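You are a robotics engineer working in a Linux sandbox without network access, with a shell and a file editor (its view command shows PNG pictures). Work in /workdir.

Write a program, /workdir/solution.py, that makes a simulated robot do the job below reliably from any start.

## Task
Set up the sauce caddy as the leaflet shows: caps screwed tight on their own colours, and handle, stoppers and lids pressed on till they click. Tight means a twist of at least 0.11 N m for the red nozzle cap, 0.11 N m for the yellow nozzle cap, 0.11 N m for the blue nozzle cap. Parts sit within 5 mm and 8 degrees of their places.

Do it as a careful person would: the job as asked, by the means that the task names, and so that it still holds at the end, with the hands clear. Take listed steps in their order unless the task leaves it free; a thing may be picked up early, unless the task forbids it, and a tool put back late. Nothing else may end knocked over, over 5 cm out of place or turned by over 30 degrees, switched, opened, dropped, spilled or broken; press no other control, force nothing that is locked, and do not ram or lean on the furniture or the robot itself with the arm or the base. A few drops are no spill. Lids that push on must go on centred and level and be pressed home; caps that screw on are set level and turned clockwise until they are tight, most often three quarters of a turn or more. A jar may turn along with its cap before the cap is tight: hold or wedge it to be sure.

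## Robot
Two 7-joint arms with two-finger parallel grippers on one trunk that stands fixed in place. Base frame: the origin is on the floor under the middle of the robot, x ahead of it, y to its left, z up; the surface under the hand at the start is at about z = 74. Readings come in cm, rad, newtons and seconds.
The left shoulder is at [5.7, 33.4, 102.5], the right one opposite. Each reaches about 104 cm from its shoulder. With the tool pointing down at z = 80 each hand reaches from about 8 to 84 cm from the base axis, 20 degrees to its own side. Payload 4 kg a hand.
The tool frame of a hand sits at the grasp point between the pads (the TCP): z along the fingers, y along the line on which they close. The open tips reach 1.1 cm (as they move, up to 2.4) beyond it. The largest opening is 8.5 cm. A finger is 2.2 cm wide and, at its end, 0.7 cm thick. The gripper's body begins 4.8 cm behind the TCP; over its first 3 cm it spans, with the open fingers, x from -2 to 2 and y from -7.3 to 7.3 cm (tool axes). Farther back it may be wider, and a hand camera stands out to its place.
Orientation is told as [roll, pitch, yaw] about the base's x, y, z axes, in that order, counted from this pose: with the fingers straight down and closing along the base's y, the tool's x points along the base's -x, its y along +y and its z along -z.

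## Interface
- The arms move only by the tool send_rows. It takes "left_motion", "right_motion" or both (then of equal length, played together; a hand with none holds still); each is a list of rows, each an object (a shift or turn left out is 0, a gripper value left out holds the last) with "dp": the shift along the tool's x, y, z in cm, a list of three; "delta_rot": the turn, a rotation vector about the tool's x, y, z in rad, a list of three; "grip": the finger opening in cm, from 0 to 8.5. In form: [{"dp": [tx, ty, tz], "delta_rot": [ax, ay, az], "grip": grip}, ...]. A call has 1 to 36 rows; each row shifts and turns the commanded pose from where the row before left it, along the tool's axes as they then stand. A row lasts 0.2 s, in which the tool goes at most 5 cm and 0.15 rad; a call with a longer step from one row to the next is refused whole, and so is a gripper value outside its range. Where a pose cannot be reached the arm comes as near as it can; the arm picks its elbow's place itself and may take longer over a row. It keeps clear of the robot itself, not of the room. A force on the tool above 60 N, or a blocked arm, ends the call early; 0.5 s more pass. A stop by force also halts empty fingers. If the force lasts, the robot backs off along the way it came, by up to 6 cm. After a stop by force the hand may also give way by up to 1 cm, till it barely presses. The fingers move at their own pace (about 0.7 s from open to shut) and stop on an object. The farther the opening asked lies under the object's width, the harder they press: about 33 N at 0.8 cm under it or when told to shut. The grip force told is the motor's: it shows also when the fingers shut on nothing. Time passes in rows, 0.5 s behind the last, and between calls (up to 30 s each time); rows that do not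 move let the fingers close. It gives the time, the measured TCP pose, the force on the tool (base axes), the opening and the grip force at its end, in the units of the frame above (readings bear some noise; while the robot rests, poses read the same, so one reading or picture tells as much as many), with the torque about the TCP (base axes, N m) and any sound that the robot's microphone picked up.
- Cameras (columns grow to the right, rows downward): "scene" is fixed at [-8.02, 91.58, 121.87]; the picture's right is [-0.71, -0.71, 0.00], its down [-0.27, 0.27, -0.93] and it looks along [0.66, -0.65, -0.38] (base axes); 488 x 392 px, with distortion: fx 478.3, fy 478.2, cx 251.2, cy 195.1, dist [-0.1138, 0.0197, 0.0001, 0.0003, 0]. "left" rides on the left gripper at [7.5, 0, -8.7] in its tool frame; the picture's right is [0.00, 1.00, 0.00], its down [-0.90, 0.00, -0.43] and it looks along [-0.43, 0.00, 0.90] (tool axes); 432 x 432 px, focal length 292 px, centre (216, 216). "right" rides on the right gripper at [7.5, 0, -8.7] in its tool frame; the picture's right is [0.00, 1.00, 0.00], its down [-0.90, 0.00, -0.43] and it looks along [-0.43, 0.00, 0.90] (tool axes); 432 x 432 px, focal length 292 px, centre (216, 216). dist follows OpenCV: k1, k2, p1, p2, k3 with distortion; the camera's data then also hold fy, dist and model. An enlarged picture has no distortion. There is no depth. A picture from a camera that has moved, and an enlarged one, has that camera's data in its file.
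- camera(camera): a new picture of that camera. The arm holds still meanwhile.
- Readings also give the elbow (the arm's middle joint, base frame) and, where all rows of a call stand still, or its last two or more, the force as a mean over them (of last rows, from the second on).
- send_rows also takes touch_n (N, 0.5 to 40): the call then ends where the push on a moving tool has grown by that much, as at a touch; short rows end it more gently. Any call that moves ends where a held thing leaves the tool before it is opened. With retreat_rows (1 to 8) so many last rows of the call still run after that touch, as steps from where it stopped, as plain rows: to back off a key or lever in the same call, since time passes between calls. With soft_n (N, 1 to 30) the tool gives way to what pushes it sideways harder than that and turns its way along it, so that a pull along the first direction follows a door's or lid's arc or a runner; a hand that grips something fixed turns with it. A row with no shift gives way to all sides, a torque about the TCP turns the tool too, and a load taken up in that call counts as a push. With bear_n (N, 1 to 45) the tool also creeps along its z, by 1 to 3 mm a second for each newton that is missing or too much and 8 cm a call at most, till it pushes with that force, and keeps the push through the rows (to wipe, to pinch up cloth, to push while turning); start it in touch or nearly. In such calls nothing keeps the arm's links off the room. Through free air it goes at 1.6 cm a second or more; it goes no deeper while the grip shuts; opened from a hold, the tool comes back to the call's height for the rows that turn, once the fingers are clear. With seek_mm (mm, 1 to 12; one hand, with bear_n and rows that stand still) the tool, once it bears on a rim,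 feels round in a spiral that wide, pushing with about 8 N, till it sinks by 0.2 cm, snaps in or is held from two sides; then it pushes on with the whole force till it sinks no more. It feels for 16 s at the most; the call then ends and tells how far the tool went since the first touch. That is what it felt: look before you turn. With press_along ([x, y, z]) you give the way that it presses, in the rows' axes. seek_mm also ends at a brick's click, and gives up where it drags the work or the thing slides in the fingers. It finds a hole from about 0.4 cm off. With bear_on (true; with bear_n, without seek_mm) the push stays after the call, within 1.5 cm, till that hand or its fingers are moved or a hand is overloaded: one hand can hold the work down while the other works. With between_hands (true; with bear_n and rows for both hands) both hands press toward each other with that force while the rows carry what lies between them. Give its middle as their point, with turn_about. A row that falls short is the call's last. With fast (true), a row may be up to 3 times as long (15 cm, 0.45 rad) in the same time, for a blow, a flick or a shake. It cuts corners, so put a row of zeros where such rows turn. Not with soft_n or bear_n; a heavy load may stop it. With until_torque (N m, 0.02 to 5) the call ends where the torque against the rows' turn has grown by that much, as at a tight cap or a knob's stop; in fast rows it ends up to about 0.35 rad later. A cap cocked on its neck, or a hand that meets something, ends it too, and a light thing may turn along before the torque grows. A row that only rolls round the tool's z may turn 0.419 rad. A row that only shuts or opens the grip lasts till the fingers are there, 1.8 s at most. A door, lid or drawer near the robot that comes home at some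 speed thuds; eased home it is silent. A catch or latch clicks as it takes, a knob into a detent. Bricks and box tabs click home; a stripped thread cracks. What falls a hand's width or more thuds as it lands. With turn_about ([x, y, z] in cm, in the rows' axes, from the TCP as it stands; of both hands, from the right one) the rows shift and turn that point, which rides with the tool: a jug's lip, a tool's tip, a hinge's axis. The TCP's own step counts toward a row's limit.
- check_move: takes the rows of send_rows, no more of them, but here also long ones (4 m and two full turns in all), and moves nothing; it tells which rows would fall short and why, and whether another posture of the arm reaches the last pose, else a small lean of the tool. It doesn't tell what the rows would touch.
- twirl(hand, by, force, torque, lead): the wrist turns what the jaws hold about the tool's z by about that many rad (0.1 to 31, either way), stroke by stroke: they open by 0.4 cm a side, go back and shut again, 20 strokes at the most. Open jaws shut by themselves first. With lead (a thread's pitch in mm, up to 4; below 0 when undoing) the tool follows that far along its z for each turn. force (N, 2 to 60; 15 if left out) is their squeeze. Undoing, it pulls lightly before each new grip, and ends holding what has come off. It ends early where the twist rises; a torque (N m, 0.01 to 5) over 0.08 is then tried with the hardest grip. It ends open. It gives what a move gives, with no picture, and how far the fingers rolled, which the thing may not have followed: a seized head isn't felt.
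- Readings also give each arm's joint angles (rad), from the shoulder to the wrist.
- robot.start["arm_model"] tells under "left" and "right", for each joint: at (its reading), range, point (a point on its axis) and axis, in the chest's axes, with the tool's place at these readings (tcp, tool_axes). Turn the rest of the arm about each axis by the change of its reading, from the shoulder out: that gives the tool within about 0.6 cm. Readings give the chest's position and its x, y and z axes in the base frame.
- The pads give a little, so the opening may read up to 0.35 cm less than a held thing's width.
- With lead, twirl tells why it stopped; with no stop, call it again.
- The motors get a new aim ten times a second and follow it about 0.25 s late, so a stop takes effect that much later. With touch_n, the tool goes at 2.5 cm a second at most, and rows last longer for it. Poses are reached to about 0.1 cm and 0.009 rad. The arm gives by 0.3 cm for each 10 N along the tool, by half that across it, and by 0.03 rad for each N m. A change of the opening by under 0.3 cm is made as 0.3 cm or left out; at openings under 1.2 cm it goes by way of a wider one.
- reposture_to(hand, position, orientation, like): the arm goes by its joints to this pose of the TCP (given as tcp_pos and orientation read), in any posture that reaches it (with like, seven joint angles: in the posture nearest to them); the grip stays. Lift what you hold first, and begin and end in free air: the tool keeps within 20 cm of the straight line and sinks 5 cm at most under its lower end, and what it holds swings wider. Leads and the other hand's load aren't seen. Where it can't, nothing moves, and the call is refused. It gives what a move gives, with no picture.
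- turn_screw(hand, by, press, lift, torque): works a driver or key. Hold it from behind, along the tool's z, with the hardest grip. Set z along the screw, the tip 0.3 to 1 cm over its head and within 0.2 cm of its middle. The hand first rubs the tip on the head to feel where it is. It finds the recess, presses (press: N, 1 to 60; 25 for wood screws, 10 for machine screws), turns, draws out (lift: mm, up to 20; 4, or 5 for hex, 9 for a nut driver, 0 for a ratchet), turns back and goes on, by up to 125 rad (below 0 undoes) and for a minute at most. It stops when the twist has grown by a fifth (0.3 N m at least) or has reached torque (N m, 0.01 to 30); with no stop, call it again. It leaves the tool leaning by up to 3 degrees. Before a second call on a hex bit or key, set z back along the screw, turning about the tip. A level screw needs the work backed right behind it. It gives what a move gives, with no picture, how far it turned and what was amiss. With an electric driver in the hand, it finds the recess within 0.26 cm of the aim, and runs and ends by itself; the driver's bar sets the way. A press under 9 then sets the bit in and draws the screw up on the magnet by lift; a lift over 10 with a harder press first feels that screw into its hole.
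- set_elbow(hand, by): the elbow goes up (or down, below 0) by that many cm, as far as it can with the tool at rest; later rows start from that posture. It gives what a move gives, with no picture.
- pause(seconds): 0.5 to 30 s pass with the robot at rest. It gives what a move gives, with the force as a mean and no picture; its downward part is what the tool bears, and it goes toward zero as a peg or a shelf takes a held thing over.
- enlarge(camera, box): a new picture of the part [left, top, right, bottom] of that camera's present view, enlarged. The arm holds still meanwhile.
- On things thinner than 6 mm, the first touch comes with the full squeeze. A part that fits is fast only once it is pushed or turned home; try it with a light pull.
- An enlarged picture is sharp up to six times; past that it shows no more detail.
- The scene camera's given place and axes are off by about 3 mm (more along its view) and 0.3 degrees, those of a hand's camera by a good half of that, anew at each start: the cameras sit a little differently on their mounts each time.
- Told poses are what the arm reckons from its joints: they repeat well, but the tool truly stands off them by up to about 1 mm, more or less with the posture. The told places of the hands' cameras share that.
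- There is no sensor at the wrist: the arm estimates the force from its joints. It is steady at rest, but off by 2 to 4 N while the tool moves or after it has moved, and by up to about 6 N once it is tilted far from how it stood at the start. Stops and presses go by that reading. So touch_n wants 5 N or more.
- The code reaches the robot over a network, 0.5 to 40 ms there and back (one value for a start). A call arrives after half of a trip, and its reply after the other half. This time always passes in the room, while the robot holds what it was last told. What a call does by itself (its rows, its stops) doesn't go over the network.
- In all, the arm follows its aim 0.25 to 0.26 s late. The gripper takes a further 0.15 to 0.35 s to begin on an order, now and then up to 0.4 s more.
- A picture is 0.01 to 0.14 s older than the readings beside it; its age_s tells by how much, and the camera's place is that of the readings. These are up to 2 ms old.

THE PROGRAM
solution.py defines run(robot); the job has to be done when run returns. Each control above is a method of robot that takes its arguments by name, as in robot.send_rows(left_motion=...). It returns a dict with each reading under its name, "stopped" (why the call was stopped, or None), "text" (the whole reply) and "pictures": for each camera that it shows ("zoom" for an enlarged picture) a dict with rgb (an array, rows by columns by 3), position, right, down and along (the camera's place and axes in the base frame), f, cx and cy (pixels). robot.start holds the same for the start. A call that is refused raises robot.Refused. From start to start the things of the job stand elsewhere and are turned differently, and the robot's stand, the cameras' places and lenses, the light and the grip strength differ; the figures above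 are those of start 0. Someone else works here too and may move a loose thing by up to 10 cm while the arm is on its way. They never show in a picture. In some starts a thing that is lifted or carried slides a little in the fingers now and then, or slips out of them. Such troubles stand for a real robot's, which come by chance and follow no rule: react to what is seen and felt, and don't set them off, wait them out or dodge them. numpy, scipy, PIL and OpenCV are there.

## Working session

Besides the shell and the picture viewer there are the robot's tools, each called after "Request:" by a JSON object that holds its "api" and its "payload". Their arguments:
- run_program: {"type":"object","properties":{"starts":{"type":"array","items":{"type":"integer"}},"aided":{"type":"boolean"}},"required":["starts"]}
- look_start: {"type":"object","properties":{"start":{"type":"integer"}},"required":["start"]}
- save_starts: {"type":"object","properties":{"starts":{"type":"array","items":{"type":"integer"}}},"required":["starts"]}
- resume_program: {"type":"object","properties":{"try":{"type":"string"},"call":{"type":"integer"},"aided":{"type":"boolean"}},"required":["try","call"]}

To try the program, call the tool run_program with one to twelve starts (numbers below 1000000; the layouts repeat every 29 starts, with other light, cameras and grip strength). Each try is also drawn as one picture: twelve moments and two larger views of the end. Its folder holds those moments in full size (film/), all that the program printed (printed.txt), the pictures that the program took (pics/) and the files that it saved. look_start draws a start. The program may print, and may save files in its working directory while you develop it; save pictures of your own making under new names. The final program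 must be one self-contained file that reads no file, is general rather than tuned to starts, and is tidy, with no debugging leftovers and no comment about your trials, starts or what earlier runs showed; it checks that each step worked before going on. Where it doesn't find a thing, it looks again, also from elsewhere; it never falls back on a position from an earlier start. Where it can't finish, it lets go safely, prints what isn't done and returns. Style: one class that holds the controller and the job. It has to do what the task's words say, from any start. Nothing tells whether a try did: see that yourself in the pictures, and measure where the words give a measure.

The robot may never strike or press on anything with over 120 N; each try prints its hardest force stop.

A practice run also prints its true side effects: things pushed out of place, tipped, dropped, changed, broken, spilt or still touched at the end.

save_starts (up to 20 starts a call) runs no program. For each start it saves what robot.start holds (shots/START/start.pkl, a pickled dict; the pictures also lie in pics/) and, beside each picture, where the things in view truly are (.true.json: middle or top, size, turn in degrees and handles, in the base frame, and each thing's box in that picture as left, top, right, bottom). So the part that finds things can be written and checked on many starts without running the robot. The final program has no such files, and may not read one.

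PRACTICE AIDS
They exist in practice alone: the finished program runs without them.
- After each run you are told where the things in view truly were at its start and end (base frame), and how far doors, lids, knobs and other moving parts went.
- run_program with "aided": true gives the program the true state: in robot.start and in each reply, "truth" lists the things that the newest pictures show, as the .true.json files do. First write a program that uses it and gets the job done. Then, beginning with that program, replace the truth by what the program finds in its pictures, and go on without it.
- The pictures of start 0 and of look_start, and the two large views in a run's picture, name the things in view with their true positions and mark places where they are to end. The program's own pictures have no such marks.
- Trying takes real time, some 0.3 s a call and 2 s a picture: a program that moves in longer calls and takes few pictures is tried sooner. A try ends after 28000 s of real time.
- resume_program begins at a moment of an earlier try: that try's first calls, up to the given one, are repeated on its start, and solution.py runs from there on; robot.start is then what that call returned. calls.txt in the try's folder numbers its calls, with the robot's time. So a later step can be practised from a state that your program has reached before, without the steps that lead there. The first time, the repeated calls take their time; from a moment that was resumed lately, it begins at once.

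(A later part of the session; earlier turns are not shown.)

```bash
cd /workdir/runs/014_start2 && wc -l log.txt && grep -n -v '^ *#' log.txt | cut -c1-220 | head -150
```

```text
1505 log.txt
1:> survey @0s
4:  > park right @1s
10:  = seek tray q0.46 [60.54 -10.75 74.80|t0 y12] 0.1s
11:  > park right @12s
14:  > park right @14s
17:  > park right @17s
20:  > park right @19s
23:  > park right @22s
26:  > park left @25s
31:  > park left @33s
35:  > park left @40s
39:  > park left @46s
42:  > park left @48s
45:  > park left @51s
48:  = seek tray q0.40 [59.47 -6.16 74.80|t0 y13] 0.4s
49:  = seek peanut bottle q0.70 [50.88 27.47 74.80|t0 y-113] 0.5s
50:  = seek chilli bottle q0.84 [37.90 15.58 74.80|t0 y-162] 0.4s
51:  = seek left divider q0.73 [74.32 -23.52 74.80|t0 y12] 0.4s
52:  = seek right divider q0.72 [77.68 -38.13 74.80|t0 y13] 0.4s
53:  = seek green jar q0.64 [52.92 -32.76 74.80|t0 y-49] 1.3s
54:  = seek pink jar q0.55 None 1.6s
55:  = seek yellow cap q0.80 [43.26 0.43 74.80|t0 y-79] 0.3s
56:  = seek red cap q0.86 [61.35 39.90 74.00|t0 y-12] 0.3s
57:  = seek blue cap q0.88 [34.62 22.85 74.68|t21 y-173] 0.5s
58:  = seek green lid q0.97 [55.00 -41.72 74.80|t0 y-87] 0.2s
59:  = seek pink lid q0.91 [46.81 -9.64 74.80|t0 y-115] 0.2s
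60:  = seek yellow stopper q1.00 [43.40 27.50 74.80|t0 y-23] 0.1s
61:  = seek red stopper q0.97 [50.99 -24.35 74.80|t0 y-90] 0.2s
62:  = seek blue stopper q1.00 [35.81 31.90 74.00|t0 y-28] 0.2s
63:  = seek handle q0.64 [70.64 -32.04 74.80|t0 y14] 4.2s
64:  = seek soy bottle q0.62 [60.25 11.39 74.80|t0 y-135] 3.3s
65:  = seek shaker q0.86 [67.02 -45.78 74.80|t0 y-177] 0.6s
66:  = seek pink jar q0.60 [64.42 -39.20 74.80|t0 y-12] 2.7s
67:STATE left divider after call 47
68:> persist left divider @74s
69:  > bring left divider @74s
70:    = next_move {hand=right width=0.40 tilt=0 tool=[74.35 -23.51 79.34|t0 y103] local=[0.00 0.00 4.54|t0 y90] cost=0.68 goal=[58.97 -3.40 75.20|t0 y103]} 0.1s
71:    > pick left divider {hand=right width=0.40 tilt=0 tool=[74.35 -23.51 79.34|t0 y103] local=[0.00 0.00 4.54|t0 y90] cost=0.68 goal=[58.97 -3.40 75.20|t0 y103]} @75s
72:      > park left @75s
76:      = refit left divider True m0.85 [74.36 -23.51 74.80|t0 y13] err -0.04,-0.01,0.00 t0/0 
80:    = pick True 21.2s
81:    > place right None @96s
84:      = refit_load left divider True m0.97 [58.87 -3.46 81.21|t0 y103] err -0.02,0.04,0.01 t0/0 [0.03 -0.02 4.55|t0 y90]
85:      = refit tray False m0.16 [59.64 -6.27 74.80|t0 y13]  
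86:      > relocate tray right @103s
87:        > park left @103s
90:        > park left @111s
93:        > park left @115s
96:        = seek tray q0.50 None 0.5s
107:        > reposture left [61.51 3.34 105.00|t0 y27] @127s
120:      ! relocate RuntimeError('the left hand finds no way to its goal')
121:    ! place RuntimeError('the left hand finds no way to its goal')
122:  ! bring RuntimeError('the left hand finds no way to its goal')
123:  > recover @141s
125:    > place right [74.36 -23.51 74.80|t0 y13] @142s
128:      = refit_load left divider True m0.92 [74.30 -23.58 78.58|t0 y-167] err -0.01,0.02,-0.02 t0/0 [-0.01 0.02 4.54|t0 y90]
129:      > lower right [74.38 -23.54 79.35|t0 y-77] [74.36 -23.51 74.80|t0 y13] @149s
133:      > release right False @155s
137:        = refit left divider True m0.85 [74.42 -23.56 74.80|t0 y-167] err 0.02,0.04,0.00 t0/0 
138:  > bring left divider @158s
139:    = next_move {hand=right width=0.40 tilt=0 tool=[74.42 -23.56 79.34|t0 y-77] local=[0.00 0.00 4.54|t0 y90] cost=0.90 goal=[58.97 -3.40 75.20|t0 y103]} 0.0s
140:    > pick left divider {hand=right width=0.40 tilt=0 tool=[74.42 -23.56 79.34|t0 y-77] local=[0.00 0.00 4.54|t0 y90] cost=0.90 goal=[58.97 -3.40 75.20|t0 y103]} @158s
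141:      > park left @158s
147:      = refit left divider True m0.83 [74.42 -23.56 74.80|t0 y-167] err 0.02,0.04,0.00 t0/0 
152:    = pick True 12.3s
153:    > place right None @170s
156:      = refit_load left divider True m0.97 [58.88 -3.45 81.13|t0 y103] err -0.03,0.05,0.03 t0/0 [0.01 0.00 4.49|t0 y90]
157:      = refit tray True m0.42 [59.31 -6.33 74.79|t0 y13]  
158:      > lower right [58.98 -3.40 79.69|t0 y-167] None @178s
161:        = refit_load left divider True m0.97 [58.65 -3.51 79.88|t0 y103] err 0.04,0.08,-0.02 t0/0 [0.03 0.00 4.48|t0 y90]
162:        = refit tray True m0.46 [59.29 -6.16 74.79|t0 y13]  
167:        = refit_load left divider True m0.97 [58.60 -3.29 79.93|t0 y103] err 0.01,0.01,0.03 t0/1 [-0.00 -0.01 4.48|t0 y90]
168:        = refit tray True m0.45 [59.23 -6.11 74.79|t0 y13]  
173:      > release right True @209s
177:        = refit left divider True m0.98 [58.86 -3.28 75.19|t0 y104] err -0.04,0.01,-0.01 t0/0 
178:STATE right divider after call 139
179:> persist right divider @212s
180:  > bring right divider @212s
181:    = next_move {hand=right width=0.40 tilt=0 tool=[77.69 -38.09 79.34|t0 y103] local=[0.00 0.00 4.54|t0 y90] cost=1.42 goal=[59.89 -8.98 75.19|t0 y103]} 0.0s
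182:    > pick right divider {hand=right width=0.40 tilt=0 tool=[77.69 -38.09 79.34|t0 y103] local=[0.00 0.00 4.54|t0 y90] cost=1.42 goal=[59.89 -8.98 75.19|t0 y103]} @212s
183:      > park left @212s
187:      = refit right divider True m0.91 [77.70 -38.10 74.80|t0 y13] err -0.00,-0.00,-0.00 t0/0 
192:    = pick True 11.8s
193:    > place right None @224s
196:      = refit_load right divider True m0.97 [60.00 -8.90 81.10|t0 y103] err 0.00,0.10,-0.00 t0/0 [0.04 -0.00 4.59|t0 y90]
197:      = refit tray True m0.41 [59.14 -6.21 74.78|t0 y13]  
198:      > lower right [59.88 -8.99 79.79|t0 y-167] None @232s
201:        = refit_load right divider True m0.97 [59.87 -9.01 79.89|t0 y104] err 0.06,0.09,-0.01 t0/0 [0.07 -0.03 4.59|t1 y90]
202:        = refit tray True m0.49 [59.14 -6.38 74.78|t0 y13]  
207:        = refit_load right divider True m0.96 [59.81 -9.24 79.93|t0 y104] err 0.01,0.04,0.03 t0/1 [0.05 -0.02 4.59|t0 y90]
208:        = refit tray True m0.50 [59.23 -6.48 74.78|t0 y13]  
213:      > release right True @282s
217:        = refit right divider True m0.83 [60.34 -9.37 75.18|t0 y104] err -0.06,0.03,-0.02 t0/0 
218:STATE handle after call 170
219:> persist handle @287s
220:  > bring handle @287s
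221:    = next_move {hand=right width=0.60 tilt=0 tool=[70.67 -32.02 87.74|t0 y104] local=[0.00 0.00 12.94|t0 y90] cost=0.56 goal=[59.23 -6.49 75.18|t0 y13]} 0.1s
222:    > pick handle {hand=right width=0.60 tilt=0 tool=[70.67 -32.02 87.74|t0 y104] local=[0.00 0.00 12.94|t0 y90] cost=0.56 goal=[59.23 -6.49 75.18|t0 y13]} @287s
223:      > park left @287s
227:      = refit handle True m0.93 [70.59 -31.68 74.80|t0 y13] err -0.12,0.32,-0.00 t0/0 
234:    = pick True 13.4s
235:    > place right None @301s
238:      = refit_load handle True m0.91 [59.04 -6.14 81.32|t1 y14] err -0.21,0.54,0.02 t1/0 [-0.46 0.01 12.96|t1 y90]
239:      = refit tray True m0.53 [59.52 -6.47 74.78|t0 y14]  
240:      > lower right [59.23 -6.51 88.14|t0 y103] None @307s
243:        = refit_load handle True m0.91 [59.52 -6.26 79.85|t1 y14] err -0.17,0.76,-0.05 t1/1 [-0.70 0.01 12.96|t2 y90]
244:        = refit tray True m0.59 [59.60 -6.60 74.79|t0 y14]  
249:        = refit_load handle True m0.88 [59.58 -6.44 79.85|t1 y14] err -0.22,0.80,-0.05 t1/2 [-0.84 0.01 12.95|t3 y90]
250:        = refit tray True m0.67 [59.67 -6.96 74.79|t0 y14]  
257:        = refit_load handle True m0.87 [59.53 -6.80 79.84|t1 y13] err -0.31,1.39,-0.26 t1/9 [-1.06 0.01 12.95|t3 y90]
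258:        = refit tray True m0.73 [59.69 -7.00 74.80|t0 y14]  
267:        = refit_load handle True m0.85 [59.73 -7.28 79.69|t1 y14] err -0.51,1.82,-0.31 t1/12 [-1.29 -0.03 12.93|t4 y90]
268:        = refit tray True m0.75 [59.99 -7.27 74.80|t0 y13]  
273:      ! lower RuntimeError('the handle does not go into its place')
274:    ! place RuntimeError('the handle does not go into its place')
275:  ! bring RuntimeError('the handle does not go into its place')
276:  > recover @498s
277:    > place right [70.59 -31.68 74.80|t0 y13] @498s
280:      = refit_load handle True m0.89 [70.33 -31.47 78.52|t1 y13] err -0.58,2.28,-0.48 t1/16 [-1.67 -0.01 12.90|t5 y90]
281:      > lower right [70.66 -32.06 87.79|t4 y103] [70.59 -31.68 74.80|t0 y13] @505s
300:      ! lower RuntimeError('the handle does not go into its place')
301:    ! place RuntimeError('the handle does not go into its place')
302:  ! recover RuntimeError('the handle does not go into its place')
303:  > recover @696s
304:    > place right [70.59 -31.68 74.80|t0 y13] @696s
305:    ! place RuntimeError('the handle cannot be put down as it is held')
306:  ! recover RuntimeError('the handle cannot be put down as it is held')
307:  > recover @696s
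308:    > place right [70.59 -31.68 74.80|t0 y13] @696s
309:    ! place RuntimeError('the handle cannot be put down as it is held')
310:  ! recover RuntimeError('the handle cannot be put down as it is held')
311:  > recover @696s
312:    > place right [70.59 -31.68 74.80|t0 y13] @696s
313:    ! place RuntimeError('the handle cannot be put down as it is held')
314:  ! recover RuntimeError('the handle cannot be put down as it is held')
315:STATE peanut bottle after call 246
316:> persist peanut bottle @696s
317:  > bring peanut bottle @696s
318:    = next_move {hand=left width=4.96 tilt=0 tool=[50.82 27.45 83.92|t0 y40] local=[0.00 0.00 9.12|t0 y-0] cost=0.70 goal=[62.97 -6.60 75.20|t0 y13]} 0.6s
319:    > pick peanut bottle {hand=left width=4.96 tilt=0 tool=[50.82 27.45 83.92|t0 y40] local=[0.00 0.00 9.12|t0 y-0] cost=0.70 goal=[62.97 -6.60 75.20|t0 y13]} @696s
323:      = refit peanut bottle True m0.65 [50.85 27.41 74.80|t0 y-20] err -0.05,-0.09,0.05 t0/0 
328:      > park right @733s
331:    = pick True 57.9s
332:    > place left None @754s
335:      = refit_load peanut bottle True m0.69 [62.90 -6.68 80.92|t0 y-38] err 0.01,0.02,-0.03 t0/1 [-0.00 0.00 9.18|t0 y60]
336:      = refit tray True m1.00 [59.92 -7.84 74.80|t0 y12]  
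337:      > lower left [63.00 -6.58 84.37|t0 y23] None @764s
340:        = refit_load peanut bottle True m0.70 [62.92 -7.19 79.86|t0 y-37] err -0.08,0.00,-0.09 t0/1 [-0.03 0.01 9.19|t0 y60]
341:        = refit tray True m1.00 [59.95 -7.85 74.81|t0 y12]  
343:      > release left True @771s
```

View /workdir/runs/014_start2/film.png

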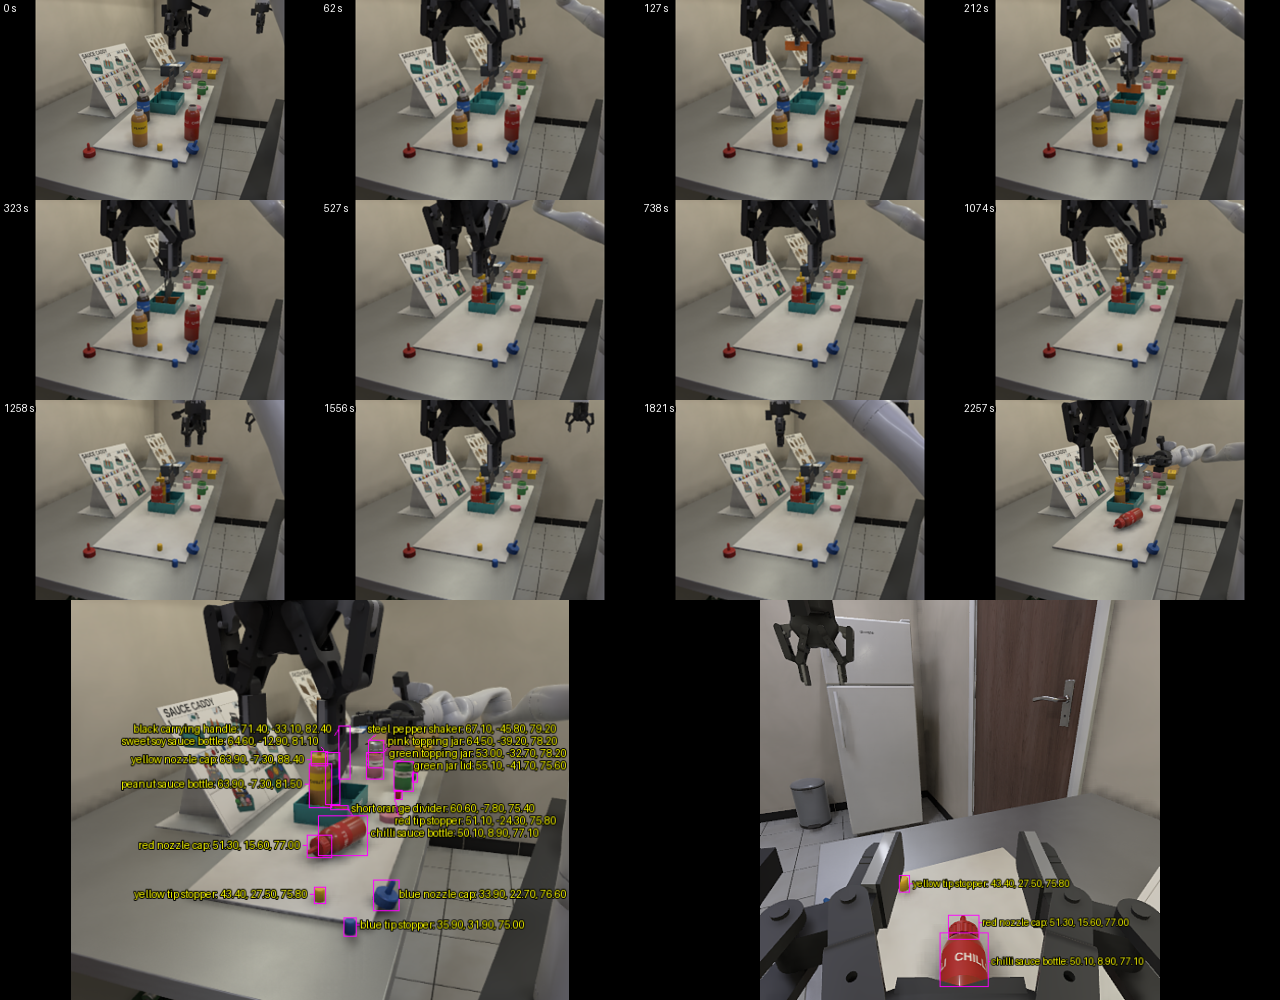

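```bash
cd /workdir/runs/014_start2 && ls | head -60; cat /workdir/dev/sheet.py; cat /workdir/dev/dv.py | head -50
```

```text
calls.txt
film
film.png
fit0051_refit.jpg
fit0059_refit.jpg
fit0059_refit_load.jpg
fit0096_refit_load.jpg
fit0105_refit.jpg
fit0112_refit.jpg
fit0121_refit.jpg
fit0121_refit_load.jpg
fit0124_refit.jpg
fit0124_refit_load.jpg
fit0130_refit.jpg
fit0130_refit_load.jpg
fit0139_refit.jpg
fit0143_refit.jpg
fit0152_refit.jpg
fit0152_refit_load.jpg
fit0155_refit.jpg
fit0155_refit_load.jpg
fit0161_refit.jpg
fit0161_refit_load.jpg
fit0170_refit.jpg
fit0174_refit.jpg
fit0185_refit.jpg
fit0185_refit_load.jpg
fit0188_refit.jpg
fit0188_refit_load.jpg
fit0194_refit.jpg
fit0194_refit_load.jpg
fit0202_refit.jpg
fit0202_refit_load.jpg
fit0212_refit.jpg
fit0212_refit_load.jpg
fit0220_refit_load.jpg
fit0250_refit.jpg
fit0262_refit.jpg
fit0262_refit_load.jpg
fit0265_refit.jpg
fit0265_refit_load.jpg
fit0271_refit.jpg
fit0275_refit.jpg
fit0283_refit.jpg
fit0283_refit_load.jpg
fit0286_refit.jpg
fit0286_refit_load.jpg
fit0293_refit.jpg
fit0300_refit.jpg
fit0308_refit.jpg
fit0308_refit_load.jpg
fit0311_refit.jpg
fit0311_refit_load.jpg
fit0317_refit.jpg
fit0321_refit.jpg
fit0329_refit.jpg
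fit0329_refit_load.jpg
fit0332_refit.jpg
fit0332_refit_load.jpg
fit0339_refit.jpg
import sys
from PIL import Image
def sheet(files,out,cols=3,scale=1.0):
    ims=[Image.open(f).convert('RGB') for f in files]
    w=int(max(i.width for i in ims)*scale);h=int(max(i.height for i in ims)*scale)
    W=Image.new('RGB',(w*cols,h*((len(ims)+cols-1)//cols)))
    for k,i in enumerate(ims): W.paste(i.resize((int(i.width*scale),int(i.height*scale)),Image.LANCZOS),((k%cols)*w,(k//cols)*h))
    W.save(out)
if __name__=='__main__':
    sheet(sys.argv[4:],sys.argv[1],int(sys.argv[2]),float(sys.argv[3]))
import sys,json,glob,pickle
sys.path.insert(0,'/workdir/dev')
from core import *
from PIL import Image
def loadview(p,opening=8.53,fix=np.zeros(6),wb=None):
    c=json.load(open(p[:-4]+'.json')); rgb=np.array(Image.open(p).convert('RGB'))
    u,_,vt=np.linalg.svd(np.c_[c['right'],c['down'],c['along']]); T=pose(c['position'],u@vt)
    v=Record(T0=T,T=T@nudged(np.eye(4),fix),f=c['f'],centre=np.array([c['cx'],c['cy']])-.5,rgb=rgb,tool=T@inverse(MOUNT),gripper=gripper(opening),size=(432,432),name=p)
    v.image=(rgb/(np.array([175,180,178.]) if wb is None else wb)).astype(np.float32)
    return v
def draw(v,things,scale=2,edges=None):
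    im=cv2.resize(v.rgb,None,fx=scale,fy=scale,interpolation=cv2.INTER_CUBIC); im=(255*(im/255.)**.75).astype(np.uint8)
    for shape,T in things:
        P=outline(shape,T,v.T[:3,3])[0]
        P=P[~blocked(v.gripper,v.tool,P,v.T[:3,3],.08)]
        for u in project(v,P):
            if np.abs(u).max()<2000: cv2.circle(im,tuple((((u+.5)*scale-.5)*16).astype(int)),14,(255,255,0),-1,cv2.LINE_AA,4)
    return im
def grid(ims,cols):
    h=max(i.shape[0] for i in ims);w=max(i.shape[1] for i in ims)
    W=np.zeros((h*((len(ims)+cols-1)//cols),w*cols,3),np.uint8)
    for k,i in enumerate(ims): W[k//cols*h:k//cols*h+i.shape[0],k%cols*w:k%cols*w+i.shape[1]]=i
    return Image.fromarray(W)
def up(x,y,yaw=0,z=BOARD): return pose((x,y,z),turn(Z*np.radians(yaw)))
def fit1(views,shape,T,sig,reaches=(.6,.4,.2,.1,.1),others=()):
    T0=T.copy(); sig=np.array(sig,float)
    for reach in reaches:
        H=np.diag(sig**-2.); g=-offset(T,T0)/sig**2
        for v in views:
            P,a,d,w=find_edges(v,shape,T,reach,others)
            if len(P)<3: continue
            J=np.c_[a,np.cross(P-T[:3,3],a)]; sc=max(.7,reach*np.linalg.norm(a,axis=1).mean()/3); w=w/(1+(d/sc)**2)
            H+=J.T@(J*w[:,None]); g+=J.T@(w*d)
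        T=nudged(T,np.linalg.solve(H,g))
    return T
def fit_profile(insts,prof,breaks,ties,sig=.08,reaches=(.3,.2,.15,.1,.08,.06,.06,.06)):
    """insts: [views, colours map, T, pose sigma, others]; ties: groups of vertices sharing a radius"""
    rz=np.array([p[:2] for p in prof],float); rz0=rz.copy(); m=len(rz); T0=[i[2].copy() for i in insts]
    B=[]
    for i in range(1,m-1):
        g=[t for t in ties if i in t]
        if g and g[0][0]!=i: continue
        b=np.zeros((m,2)); b[g[0] if g else [i],0]=1; B.append(b)
    for i in range(2,m):
        if rz[i,1]==rz[i-1,1]: B[-1][i,1]=1; continue
        b=np.zeros((m,2)); b[i,1]=1; B.append(b)
    B=np.array(B); x=np.zeros(len(B)); n=len(B)+6*len(insts)
    for reach in reaches:
        H=np.zeros((n,n)); g=np.zeros(n); res=[]
        for k,(views,cm,T,_,oth) in enumerate(insts):
```

```bash
cd /workdir/runs/014_start2 && python3 ../../dev/sheet.py /tmp/s.png 3 0.8 fit0059_refit.jpg fit0124_refit.jpg fit0174_refit.jpg fit0188_refit.jpg fit0212_refit_load.jpg fit0262_refit.jpg
```

```text
(no output)
```

View /tmp/s.png

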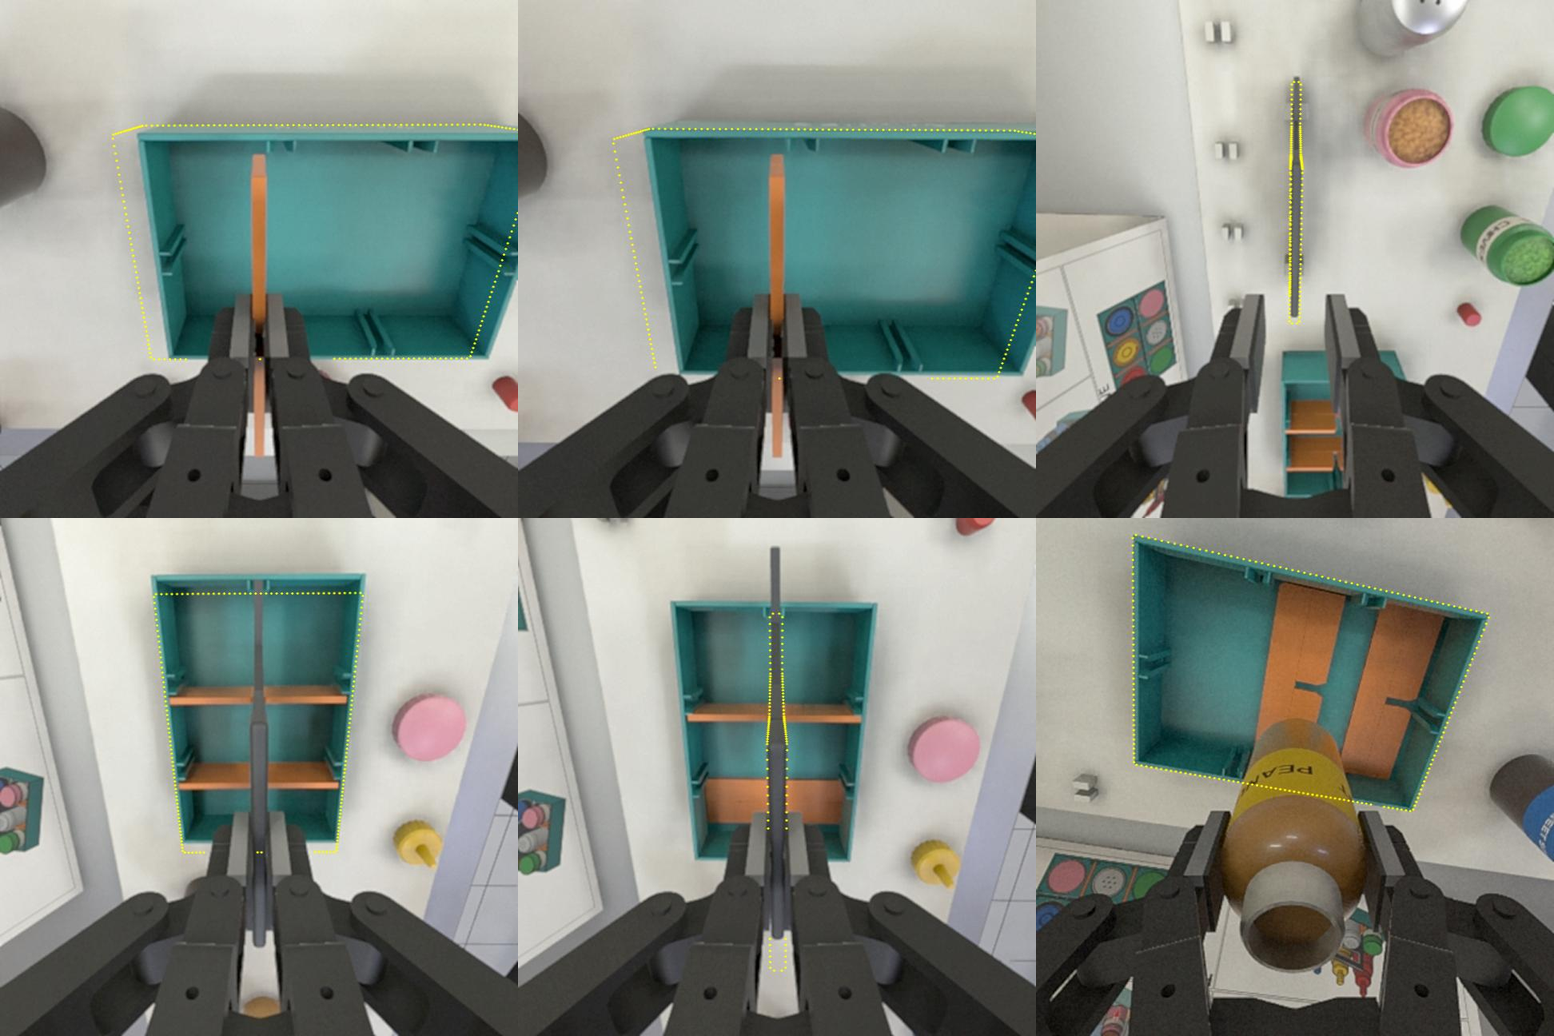

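```bash
cd /workdir/runs/014_start2 && sed -n 1,120p log.txt | grep '#' | cut -c1-260 | head -90
```

```text
  #1 camera
  #2 camera
    #4 send_ r n36  t8 [30.01 -54.42 107.79|t0 y-125] w8.51 F[-0.5, -1.2, 0.7] q3,5,6,7=[-0.1, 0.0, 1.4, 1.7] 
    #5 send_ r n7  t10 [29.99 -54.04 107.86|t0 y-92] w8.51 F[-0.4, -1.4, 0.7] q3,5,6,7=[-0.1, 0.0, 1.4, 2.3] 
    #6 repos r n0  t14 [30.00 -53.99 108.00|t0 y-92] w8.51 F[-1.0, -1.0, 0.0] q3,5,6,7=[-1.5, 0.2, 1.4, 2.0] 
  #8 send_ l n11  t16 [61.03 10.00 105.01|t0 y14] w8.51 F[-0.2, -0.6, -0.9] q3,5,6,7=[-0.5, 0.4, 1.7, 2.3] 
  #9 camera
  #11 send_ l n8  t19 [46.67 25.15 104.95|t0 y27] w8.51 F[-0.5, -0.4, 0.1] q3,5,6,7=[-0.6, 0.2, 1.3, 2.3] 
  #12 camera
  #14 send_ l n15  t22 [49.93 29.89 104.98|t0 y104] w8.51 F[-1.2, -1.2, 0.7] q3,5,6,7=[-0.3, 0.1, 1.4, 1.2] 
  #15 camera
  #17 send_ l n8  t25 [51.46 7.74 104.94|t0 y104] w8.51 F[0.0, -0.6, 0.4] q3,5,6,7=[-0.3, 0.2, 1.5, 0.7] 
  #18 camera
  #20 send_ l n19  t29 [51.18 -0.41 104.99|t0 y-165] w8.51 F[-1.2, -0.5, 1.5] q3,5,6,7=[0.0, -0.0, 1.6, -0.9] 
  #21 camera
  #23 send_ l n15  t33 [60.80 26.20 104.96|t0 y179] w8.51 F[-0.7, -0.1, 0.6] q3,5,6,7=[-0.0, -0.0, 1.5, -0.1] 
  #24 camera
    #26 send_ l n15  t36 [30.09 54.11 107.88|t0 y91] w8.51 F[-0.8, 0.5, -0.5] q3,5,6,7=[0.1, -0.0, 1.4, 2.3] 
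    #27 repos l n0  t41 [30.06 54.01 108.00|t0 y92] w8.51 F[0.4, 0.6, 1.5] q3,5,6,7=[-1.4, 0.2, 1.4, 2.0] 
  #29 send_ r n15  t45 [68.46 -19.15 105.20|t0 y-54] w8.51 F[-0.6, 0.1, 0.2] q3,5,6,7=[-0.9, 0.8, 1.9, 1.8] 
  #30 camera
  #32 send_ r n36  t52 [63.41 -45.43 105.24|t0 y66] w8.51 F[-0.2, -0.3, 0.4] q3,5,6,7=[-0.3, 0.2, 1.6, -1.9] 
  #33 send_ r n7  t54 [62.66 -49.24 105.13|t0 y32] w8.51 F[-0.1, 0.6, 0.4] q3,5,6,7=[-0.2, 0.1, 1.6, -2.4] 
  #34 camera
  #36 send_ r n36  t62 [67.24 -52.12 105.13|t0 y-87] w8.51 F[-0.8, 0.0, -0.4] q3,5,6,7=[-0.7, 0.6, 1.9, 1.8] 
  #37 send_ r n3  t64 [67.29 -52.21 105.15|t0 y-80] w8.51 F[-1.3, -0.2, -0.3] q3,5,6,7=[-0.8, 0.7, 1.9, 1.9] 
  #38 camera
  #40 send_ r n8  t66 [59.83 -31.35 104.96|t0 y-80] w8.51 F[-1.5, -1.0, -0.2] q3,5,6,7=[-0.9, 0.5, 1.6, 1.4] 
  #41 camera
  #43 send_ r n19  t70 [56.24 -23.88 105.03|t0 y-172] w8.51 F[-0.7, -0.9, 0.3] q3,5,6,7=[-0.6, 0.3, 1.5, -0.2] 
  #44 camera
  #46 send_ r n15  t74 [75.89 -44.28 104.98|t11 y-155] w8.51 F[-1.9, 0.7, 0.2] q3,5,6,7=[-0.5, 0.5, 1.7, 0.5] 
  #47 camera
      #48 send_ r n1  t97 [75.88 -44.28 104.94|t11 y-155] w2.07 F[-1.7, 0.7, 0.6] q3,5,6,7=[-0.5, 0.5, 1.7, 0.5] 
      #50 send_ r n20  t101 [74.44 -23.56 87.35|t0 y103] w2.07 F[-0.8, 0.0, 0.9] q3,5,6,7=[-0.3, 0.3, 1.5, -1.6] 
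      #51 camera
      #53 send_ r n11 {'touch_n': 10} t105 [74.34 -23.48 79.35|t0 y103] w2.07 F[-0.3, -0.4, 0.1] q3,5,6,7=[-0.3, 0.3, 1.3, -1.6] 
      #54 send_ r n1  t106 [74.34 -23.48 79.35|t0 y103] w0.4 F[-0.2, -0.4, 0.1] q3,5,6,7=[-0.3, 0.3, 1.3, -1.6] 
      #56 send_ r n4  t108 [74.33 -23.49 81.84|t0 y103] w0.4 F[-0.8, -0.3, -0.5] q3,5,6,7=[-0.3, 0.3, 1.4, -1.6] 
      #58 send_ r n24  t113 [58.86 -3.49 85.76|t0 y-167] w0.4 F[-0.6, -0.8, 0.0] q3,5,6,7=[-0.6, 0.5, 1.2, -0.6] 
      #59 camera
        #61 send_ r n29  t120 [55.86 -5.09 105.03|t0 y-17] w0.4 F[-0.6, -0.9, -0.8] q3,5,6,7=[-1.2, 0.8, 1.7, 1.9] 
        #62 camera
        #64 send_ r n15  t123 [59.76 -2.31 104.99|t0 y-92] w0.4 F[-0.8, -1.0, -0.2] q3,5,6,7=[-0.9, 0.7, 1.8, 0.8] 
        #65 camera
        #67 send_ r n15  t127 [63.52 -5.36 104.99|t0 y-166] w0.4 F[-1.8, 0.5, 0.5] q3,5,6,7=[-0.7, 0.6, 1.9, -0.4] 
        #68 camera
        #69 CHECK left hand would fall short: row 25 (row 25: the arm would meet the other arm; short by 1.2 cm and 0.017 rad; no clear posture reaches the last pose from here; it does with the tool turned by [-0.227, -0.122, 0.0] rad about the base axes)
        #70 CHECK left hand would fall short: row 25 (row 25: the arm would meet the other arm; short by 1.2 cm and 0.017 rad; no clear posture reaches the last pose from here; it does with the tool turned by [-0.227, -0.122, 0.0] rad about the base axes)
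        #71 CHECK left hand would fall short: row 22 (row 22: the arm would meet the other arm; short by 1.4 cm and 0.017 rad; no clear posture reaches the last pose from here; it does with the tool turned by [-0.227, -0.122, 0.0] rad about the base axes)
        #72 CHECK left hand would fall short: row 25 (row 25: the arm would meet the other arm; short by 1.2 cm and 0.017 rad; no clear posture reaches the last pose from here; it does with the tool turned by [-0.227, -0.122, 0.0] rad about the base axes)
        #73 CHECK left hand would fall short: row 16, 17 (row 16: the arm would meet the other arm; short by 1.2 cm and 0.017 rad; no clear posture reaches the last pose from here; it does with the tool turned by [-0.227, -0.122, 0.0] rad about the base axes)
        #74 CHECK left hand would fall short: row 21, 22, 23 (row 21: joint 6, 7 at its end (1 is at the shoulder); short by 1.2 cm and 0.105 rad; no clear posture reaches the last pose from here; it does with the tool turned by [-0.227, -0.122, 0.0] rad about
        #75 CHECK left hand would fall short: row 21, 22, 23 (row 21: joint 6, 7 at its end (1 is at the shoulder); short by 1.2 cm and 0.105 rad; no clear posture reaches the last pose from here; it does with the tool turned by [-0.227, -0.122, 0.0] rad about
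        #76 CHECK left hand would fall short: row 21, 22, 23 (row 21: joint 6, 7 at its end (1 is at the shoulder); short by 0.3 cm and 0.017 rad; no clear posture reaches the last pose from here; it does with the tool turned by [-0.227, -0.122, 0.0] rad about
        #77 CHECK left hand would fall short: row 21, 22, 23 (row 21: joint 6, 7 at its end (1 is at the shoulder); short by 1.2 cm and 0.105 rad; no clear posture reaches the last pose from here; it does with the tool turned by [-0.227, -0.122, 0.0] rad about
        #78 CHECK left hand would fall short: row 22, 23 (row 22: joint 6, 7 at its end (1 is at the shoulder); short by 5.3 cm and 0.209 rad; no clear posture reaches the last pose from here; it does with the tool turned by [-0.227, -0.122, 0.0] rad about the
          #80 send_ l n17  t133 [41.93 21.96 110.92|t0 y92] w8.51 F[-0.8, -0.8, 1.5] q3,5,6,7=[-1.2, 0.3, 1.6, 0.9] 
          #81 repos l n0  t137 [42.00 21.96 111.00|t0 y28] w8.51 F[0.5, -0.9, 0.5] q3,5,6,7=[-1.0, 0.2, 1.5, 2.1] 
        #82 CHECK left hand would fall short: row 13 (row 13: the arm would meet the other arm; short by 1.6 cm and 0.0 rad; no clear posture reaches the last pose from here; it does with the tool turned by [-0.227, -0.122, 0.0] rad about the base axes)
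        #83 CHECK left hand would fall short: row 13 (row 13: the arm would meet the other arm; short by 1.6 cm and 0.0 rad; no clear posture reaches the last pose from here; it does with the tool turned by [-0.227, -0.122, 0.0] rad about the base axes)
        #84 CHECK left hand would fall short: row 12 (row 12: the arm would meet the other arm; short by 1.6 cm and 0.0 rad; no clear posture reaches the last pose from here; it does with the tool turned by [-0.227, -0.122, 0.0] rad about the base axes)
        #85 CHECK left hand would fall short: row 13 (row 13: the arm would meet the other arm; short by 1.6 cm and 0.0 rad; no clear posture reaches the last pose from here; it does with the tool turned by [-0.227, -0.122, 0.0] rad about the base axes)
        #86 CHECK left hand would fall short: row 14 (row 14: the arm would meet the other arm; short by 1.4 cm and 0.0 rad; no clear posture reaches the last pose from here; it does with the tool turned by [-0.227, -0.122, 0.0] rad about the base axes)
        #87 CHECK left hand would fall short: row 25, 26, 27 (row 25: joint 6, 7 at its end (1 is at the shoulder); short by 1.0 cm and 0.209 rad; no clear posture reaches the last pose from here; it does with the tool turned by [-0.227, -0.122, 0.0] rad about
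        #88 CHECK left hand would fall short: row 25, 26, 27 (row 25: joint 6, 7 at its end (1 is at the shoulder); short by 1.0 cm and 0.209 rad; no clear posture reaches the last pose from here; it does with the tool turned by [-0.227, -0.122, 0.0] rad about
        #89 CHECK left hand would fall short: row 25, 26, 27 (row 25: joint 6, 7 at its end (1 is at the shoulder); short by 1.1 cm and 0.087 rad; no clear posture reaches the last pose from here; it does with the tool turned by [-0.227, -0.122, 0.0] rad about
        #90 CHECK left hand would fall short: row 25, 26, 27 (row 25: joint 6, 7 at its end (1 is at the shoulder); short by 1.0 cm and 0.209 rad; no clear posture reaches the last pose from here; it does with the tool turned by [-0.227, -0.122, 0.0] rad about
        #91 CHECK left hand would fall short: row 25, 26, 27 (row 25: joint 6, 7 at its end (1 is at the shoulder); short by 0.6 cm and 0.035 rad; no clear posture reaches the last pose from here; it does with the tool turned by [-0.227, -0.122, 0.0] rad about
```

```bash
cd /workdir/runs/014_start2 && grep -n 'STATE\|persist\|recover' log.txt | sed -n 14,60p | cut -c1-120; awk '/STATE yellow cap/{f=1} f' log.txt | head -90 | cut -c1-240
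```

```text
311:  > recover @696s
314:  ! recover RuntimeError('the handle cannot be put down as it is held')
315:STATE peanut bottle after call 246
316:> persist peanut bottle @696s
348:STATE chilli bottle after call 271
349:> persist chilli bottle @776s
379:STATE soy bottle after call 293
380:> persist soy bottle @816s
411:STATE yellow cap after call 317
412:> persist yellow cap @867s
610:  > recover @1183s
780:  > recover @1412s
946:  > recover @1648s
1112:  > recover @1879s
1275:STATE red cap after call 1147
1276:> persist red cap @2113s
1433:  > recover @2686s
1437:  ! recover RuntimeError('the chilli bottle cannot be put down as it is held')
1438:  > recover @2688s
1440:  ! recover RuntimeError("a pose is out of the left arm's reach")
1441:  > recover @2688s
1443:  ! recover RuntimeError("a pose is out of the left arm's reach")
1444:  > recover @2688s
1446:  ! recover RuntimeError("a pose is out of the left arm's reach")
1447:STATE blue cap after call 1292
1448:> persist blue cap @2688s
1458:! persist ValueError('cannot convert float NaN to integer')
1464:    self.persist(part)
1466:  File "/workdir/dev/trace_tools.py", line 83, in persist
1467:    save(part.name.replace(' ','_')); out(f"STATE {part.name} after call {S['calls']}"); return ps(self,part)
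1472:  File "solution.py", line 1566, in persist
STATE yellow cap after call 317
> persist yellow cap @867s
  > bring yellow cap @867s
    = next_move {hand=right width=3.78 tilt=0 tool=[43.31 0.40 77.40|t0 y-89] local=[0.00 0.00 2.60|t0 y-0] cost=0.63 goal=[62.99 -7.20 86.30|t0 y-37]} 0.6s
    > pick yellow cap {hand=right width=3.78 tilt=0 tool=[43.31 0.40 77.40|t0 y-89] local=[0.00 0.00 2.60|t0 y-0] cost=0.63 goal=[62.99 -7.20 86.30|t0 y-37]} @868s
      > park left @868s
      #318 send_ r n1  t510 [64.25 -13.11 96.33|t0 y132] w5.53 F[-0.6, 0.7, -1.5] q3,5,6,7=[-0.5, 0.4, 1.5, -1.4] 
      #320 send_ r n25  t515 [43.29 0.42 85.42|t0 y-89] w5.53 F[-0.9, 0.7, -0.1] q3,5,6,7=[-1.0, 0.8, 1.2, 0.2] 
      #321 camera
      = refit yellow cap True m0.70 [43.34 0.37 74.80|t0 y-89] err -0.06,-0.03,-0.00 t0/0 
      #323 send_ r n10 {'touch_n': 10} t519 [43.28 0.39 77.39|t0 y-89] w5.53 F[-0.8, -0.1, 0.9] q3,5,6,7=[-0.9, 0.9, 1.0, 0.1] 
      #324 send_ r n1  t521 [43.29 0.38 77.41|t0 y-89] w3.76 F[-0.8, -0.2, 0.8] q3,5,6,7=[-0.9, 0.9, 1.0, 0.1] 
      #326 send_ r n4  t522 [43.36 0.41 79.86|t0 y-89] w3.76 F[-0.6, 0.1, -0.3] q3,5,6,7=[-1.0, 0.9, 1.0, 0.2] 
    = pick True 18.6s
    > place right None @887s
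      #328 send_ r n12  t526 [62.94 -7.29 91.79|t0 y-48] w3.76 F[-0.5, 0.7, 0.1] q3,5,6,7=[-1.2, 1.0, 1.6, 1.4] 
      #329 camera
      = refit_load yellow cap True m0.77 [62.93 -7.31 89.17|t0 y-48] err -0.07,-0.02,-0.03 t0/1 [-0.02 -0.02 2.62|t0 y0]
      = refit peanut bottle True m0.65 [62.97 -7.12 75.20|t0 y-37] err -0.03,-0.02,-0.35 t0/0 
      > lower right [62.98 -7.19 88.91|t0 y-47] None @894s
        #331 send_ r n4 {'touch_n': 8} t527 [62.93 -7.13 90.57|t0 y-47] w3.76 F[-1.0, 0.4, 0.8] q3,5,6,7=[-1.2, 1.0, 1.6, 1.4] 
        #332 camera
        = refit_load yellow cap True m0.77 [62.92 -7.16 87.93|t0 y-47] err -0.08,0.03,0.03 t0/1 [-0.03 -0.03 2.64|t0 y0]
        = refit peanut bottle True m0.57 [62.98 -7.23 75.20|t0 y-38] err -0.02,-0.13,-0.35 t0/0 
        #333 send_ r n2  t528 [63.00 -7.21 90.57|t0 y-47] w3.76 F[-0.9, 0.7, 0.7] q3,5,6,7=[-1.2, 1.0, 1.6, 1.4] 
        #335 send_ r n6 {'touch_n': 7} t530 [63.01 -7.16 89.32|t0 y-48] w3.76 F[-0.7, -0.1, 0.8] q3,5,6,7=[-1.2, 1.0, 1.5, 1.4] stopped in row 5 (right hand): the force on the tool changed by as much as was asked; the commanded pose now lie
      > release right True @905s
        #336 send_ r n1  t531 [63.01 -7.16 89.29|t0 y-48] w4.64 F[-0.4, -0.2, -0.3] q3,5,6,7=[-1.2, 1.0, 1.5, 1.4] 
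        #338 send_ r n7  t533 [63.01 -7.19 97.31|t0 y-48] w4.64 F[-0.9, -0.1, -0.5] q3,5,6,7=[-1.2, 0.9, 1.7, 1.5] 
        #339 camera
        = refit yellow cap True m0.78 [63.14 -7.25 86.30|t0 y-48] err 0.04,-0.15,-0.40 t0/0 
  > screw yellow cap @910s
    > start_thread yellow cap @910s
      = best_stroke {hand=right tool=[63.14 -7.25 88.90|t0 y-38] arc=1.75 cost=0.60} 0.4s
      > park left @910s
      #341 send_ r n3  t534 [63.21 -7.22 96.82|t0 y-38] w4.64 F[-1.6, 0.3, -0.4] q3,5,6,7=[-1.2, 1.0, 1.7, 1.7] 
      #342 camera
      = refit yellow cap True m0.79 [63.16 -7.23 86.31|t0 y-48] err 0.06,-0.13,-0.39 t0/0 
      #344 send_ r n10 {'touch_n': 10} t538 [63.09 -7.22 88.93|t0 y-38] w4.64 F[-0.2, 0.0, 0.4] q3,5,6,7=[-1.2, 1.0, 1.5, 1.6] 
      #345 send_ r n1  t540 [63.11 -7.24 88.96|t0 y-38] w3.72 F[0.1, 0.2, 0.8] q3,5,6,7=[-1.2, 1.0, 1.5, 1.6] 
      #346 send_ r n36  t548 [63.13 -7.29 88.89|t0 y-58] w4.64 F[-1.0, 0.0, -0.2] q3,5,6,7=[-1.1, 1.0, 1.5, 1.2] 
      #347 send_ r n4  t550 [63.10 -7.27 88.91|t0 y-38] w4.64 F[-0.3, 0.1, -0.6] q3,5,6,7=[-1.2, 1.0, 1.5, 1.6] 
      #348 send_ r n2  t550 [63.18 -7.21 88.80|t0 y-38] w4.64 F[-0.6, 0.4, 0.2] q3,5,6,7=[-1.2, 1.0, 1.5, 1.6] 
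      #349 send_ r n1  t552 [63.20 -7.23 88.84|t0 y-38] w3.8 F[-0.4, 0.5, 0.7] q3,5,6,7=[-1.2, 1.0, 1.5, 1.6] 
      #350 send_ r n36  t560 [63.16 -7.19 88.78|t0 y-58] w4.56 F[0.0, 0.3, 0.6] q3,5,6,7=[-1.1, 1.0, 1.5, 1.2] 
      #351 send_ r n4  t562 [63.07 -7.24 88.77|t0 y-38] w4.56 F[-0.4, 0.5, -0.4] q3,5,6,7=[-1.2, 1.0, 1.5, 1.6] 
      #352 send_ r n2  t563 [63.19 -7.22 88.77|t0 y-38] w4.56 F[-1.2, 0.0, -0.8] q3,5,6,7=[-1.2, 1.0, 1.5, 1.6] 
      #353 send_ r n1  t564 [63.19 -7.20 88.81|t0 y-38] w3.76 F[-1.2, 0.0, -1.0] q3,5,6,7=[-1.2, 1.0, 1.5, 1.6] 
      #354 send_ r n36  t572 [63.26 -7.25 88.75|t0 y-58] w4.64 F[-1.4, 0.7, -0.1] q3,5,6,7=[-1.1, 1.0, 1.5, 1.2] 
      #355 send_ r n4  t574 [63.21 -7.17 88.71|t0 y-38] w4.64 F[-0.9, 0.4, 0.3] q3,5,6,7=[-1.2, 1.0, 1.5, 1.6] 
      #356 send_ r n2  t575 [63.21 -7.16 88.72|t0 y-38] w4.64 F[-1.0, 0.4, 0.3] q3,5,6,7=[-1.2, 1.0, 1.5, 1.6] 
      #357 send_ r n2  t576 [63.15 -7.31 88.62|t0 y-38] w4.64 F[-0.5, 0.6, 0.2] q3,5,6,7=[-1.2, 1.0, 1.5, 1.6] 
      #359 send_ r n6  t578 [63.19 -7.20 96.62|t0 y-38] w4.64 F[-1.1, 0.1, -1.4] q3,5,6,7=[-1.2, 1.0, 1.7, 1.7] 
    > pick peanut bottle {hand=right width=3.78 tilt=0 tool=[62.98 -7.23 88.63|t0 y132] local=[0.00 0.00 13.43|t0 y-0] cost=0.09 goal=[62.95 -7.27 75.19|t0 y12]} @992s
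      > park left @992s
      #361 send_ r n31  t585 [62.84 -7.24 96.57|t0 y133] w4.64 F[-0.1, -0.2, 0.1] q3,5,6,7=[-0.7, 0.5, 1.5, -1.5] 
      #362 camera
      = refit peanut bottle False m0.14 [62.98 -7.23 75.20|t0 y-38] err -0.32,-0.03,-0.35 t0/0 
      > relocate peanut bottle right @1000s
        > park left @1000s
        #363 send_ r n1  t586 [62.84 -7.24 96.57|t0 y133] w8.51 F[0.0, -0.2, 0.0] q3,5,6,7=[-0.7, 0.5, 1.5, -1.5] 
        #365 send_ r n35  t594 [59.20 -6.05 101.09|t0 y-17] w8.51 F[-0.3, 0.5, -1.2] q3,5,6,7=[-1.3, 1.0, 1.8, 1.9] 
        #366 camera
        > park left @1007s
        #368 send_ r n15  t597 [63.11 -3.19 100.95|t0 y-92] w8.51 F[-0.2, 0.1, -0.8] q3,5,6,7=[-1.1, 0.9, 1.8, 0.8] 
        #369 camera
        > park left @1011s
        #371 send_ r n15  t601 [66.84 -6.28 100.94|t0 y-166] w8.51 F[-0.5, -0.2, 0.7] q3,5,6,7=[-0.9, 0.8, 1.9, -0.3] 
        #372 camera
        = seek peanut bottle q0.50 None 0.9s
        > park right @1015s
          #374 send_ r n18  t606 [29.80 -53.93 107.93|t0 y-92] w8.51 F[-0.5, 0.8, -0.2] q3,5,6,7=[-2.1, 0.8, 1.9, 1.1] 
          #375 repos r n0  t610 [30.01 -53.98 107.96|t0 y-92] w8.51 F[-0.6, 1.4, 0.5] q3,5,6,7=[-1.4, 0.2, 1.4, 2.0] 
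        #376 send_ l n1  t611 [30.03 54.00 108.02|t0 y92] w8.51 F[0.3, -0.7, -0.2] q3,5,6,7=[-1.4, 0.2, 1.4, 2.0] 
        #378 send_ l n27  t617 [61.48 3.35 105.11|t0 y28] w8.51 F[-1.0, 0.3, 0.0] q3,5,6,7=[-1.0, 0.8, 1.9, 1.9] 
        #379 camera
        > park right @1030s
        #381 send_ l n10  t620 [43.63 28.02 104.96|t0 y27] w8.51 F[-0.3, -1.6, 0.2] q3,5,6,7=[-1.4, 0.5, 1.5, 2.0] 
        #382 camera
        > park right @1034s
        #384 send_ l n15  t624 [46.45 32.71 105.03|t0 y105] w8.51 F[-0.7, -0.7, 1.7] q3,5,6,7=[-1.0, 0.3, 1.4, 1.0] 
        #385 camera
        > park right @1038s
        #387 send_ l n8  t626 [48.53 10.53 104.99|t0 y105] w8.51 F[-1.0, 0.2, 0.6] q3,5,6,7=[-0.9, 0.4, 1.5, 0.5] 
        #388 camera
        > park right @1040s
        #390 send_ l n19  t630 [48.39 2.41 104.99|t0 y-164] w8.51 F[0.7, -0.3, -1.2] q3,5,6,7=[-0.5, 0.3, 1.5, -1.1] 
        #391 camera
        > park right @1045s
        #393 send_ l n15  t634 [57.55 29.17 105.06|t0 y180] w8.51 F[-0.2, -0.9, 0.0] q3,5,6,7=[-0.6, 0.3, 1.5, -0.3] 
```

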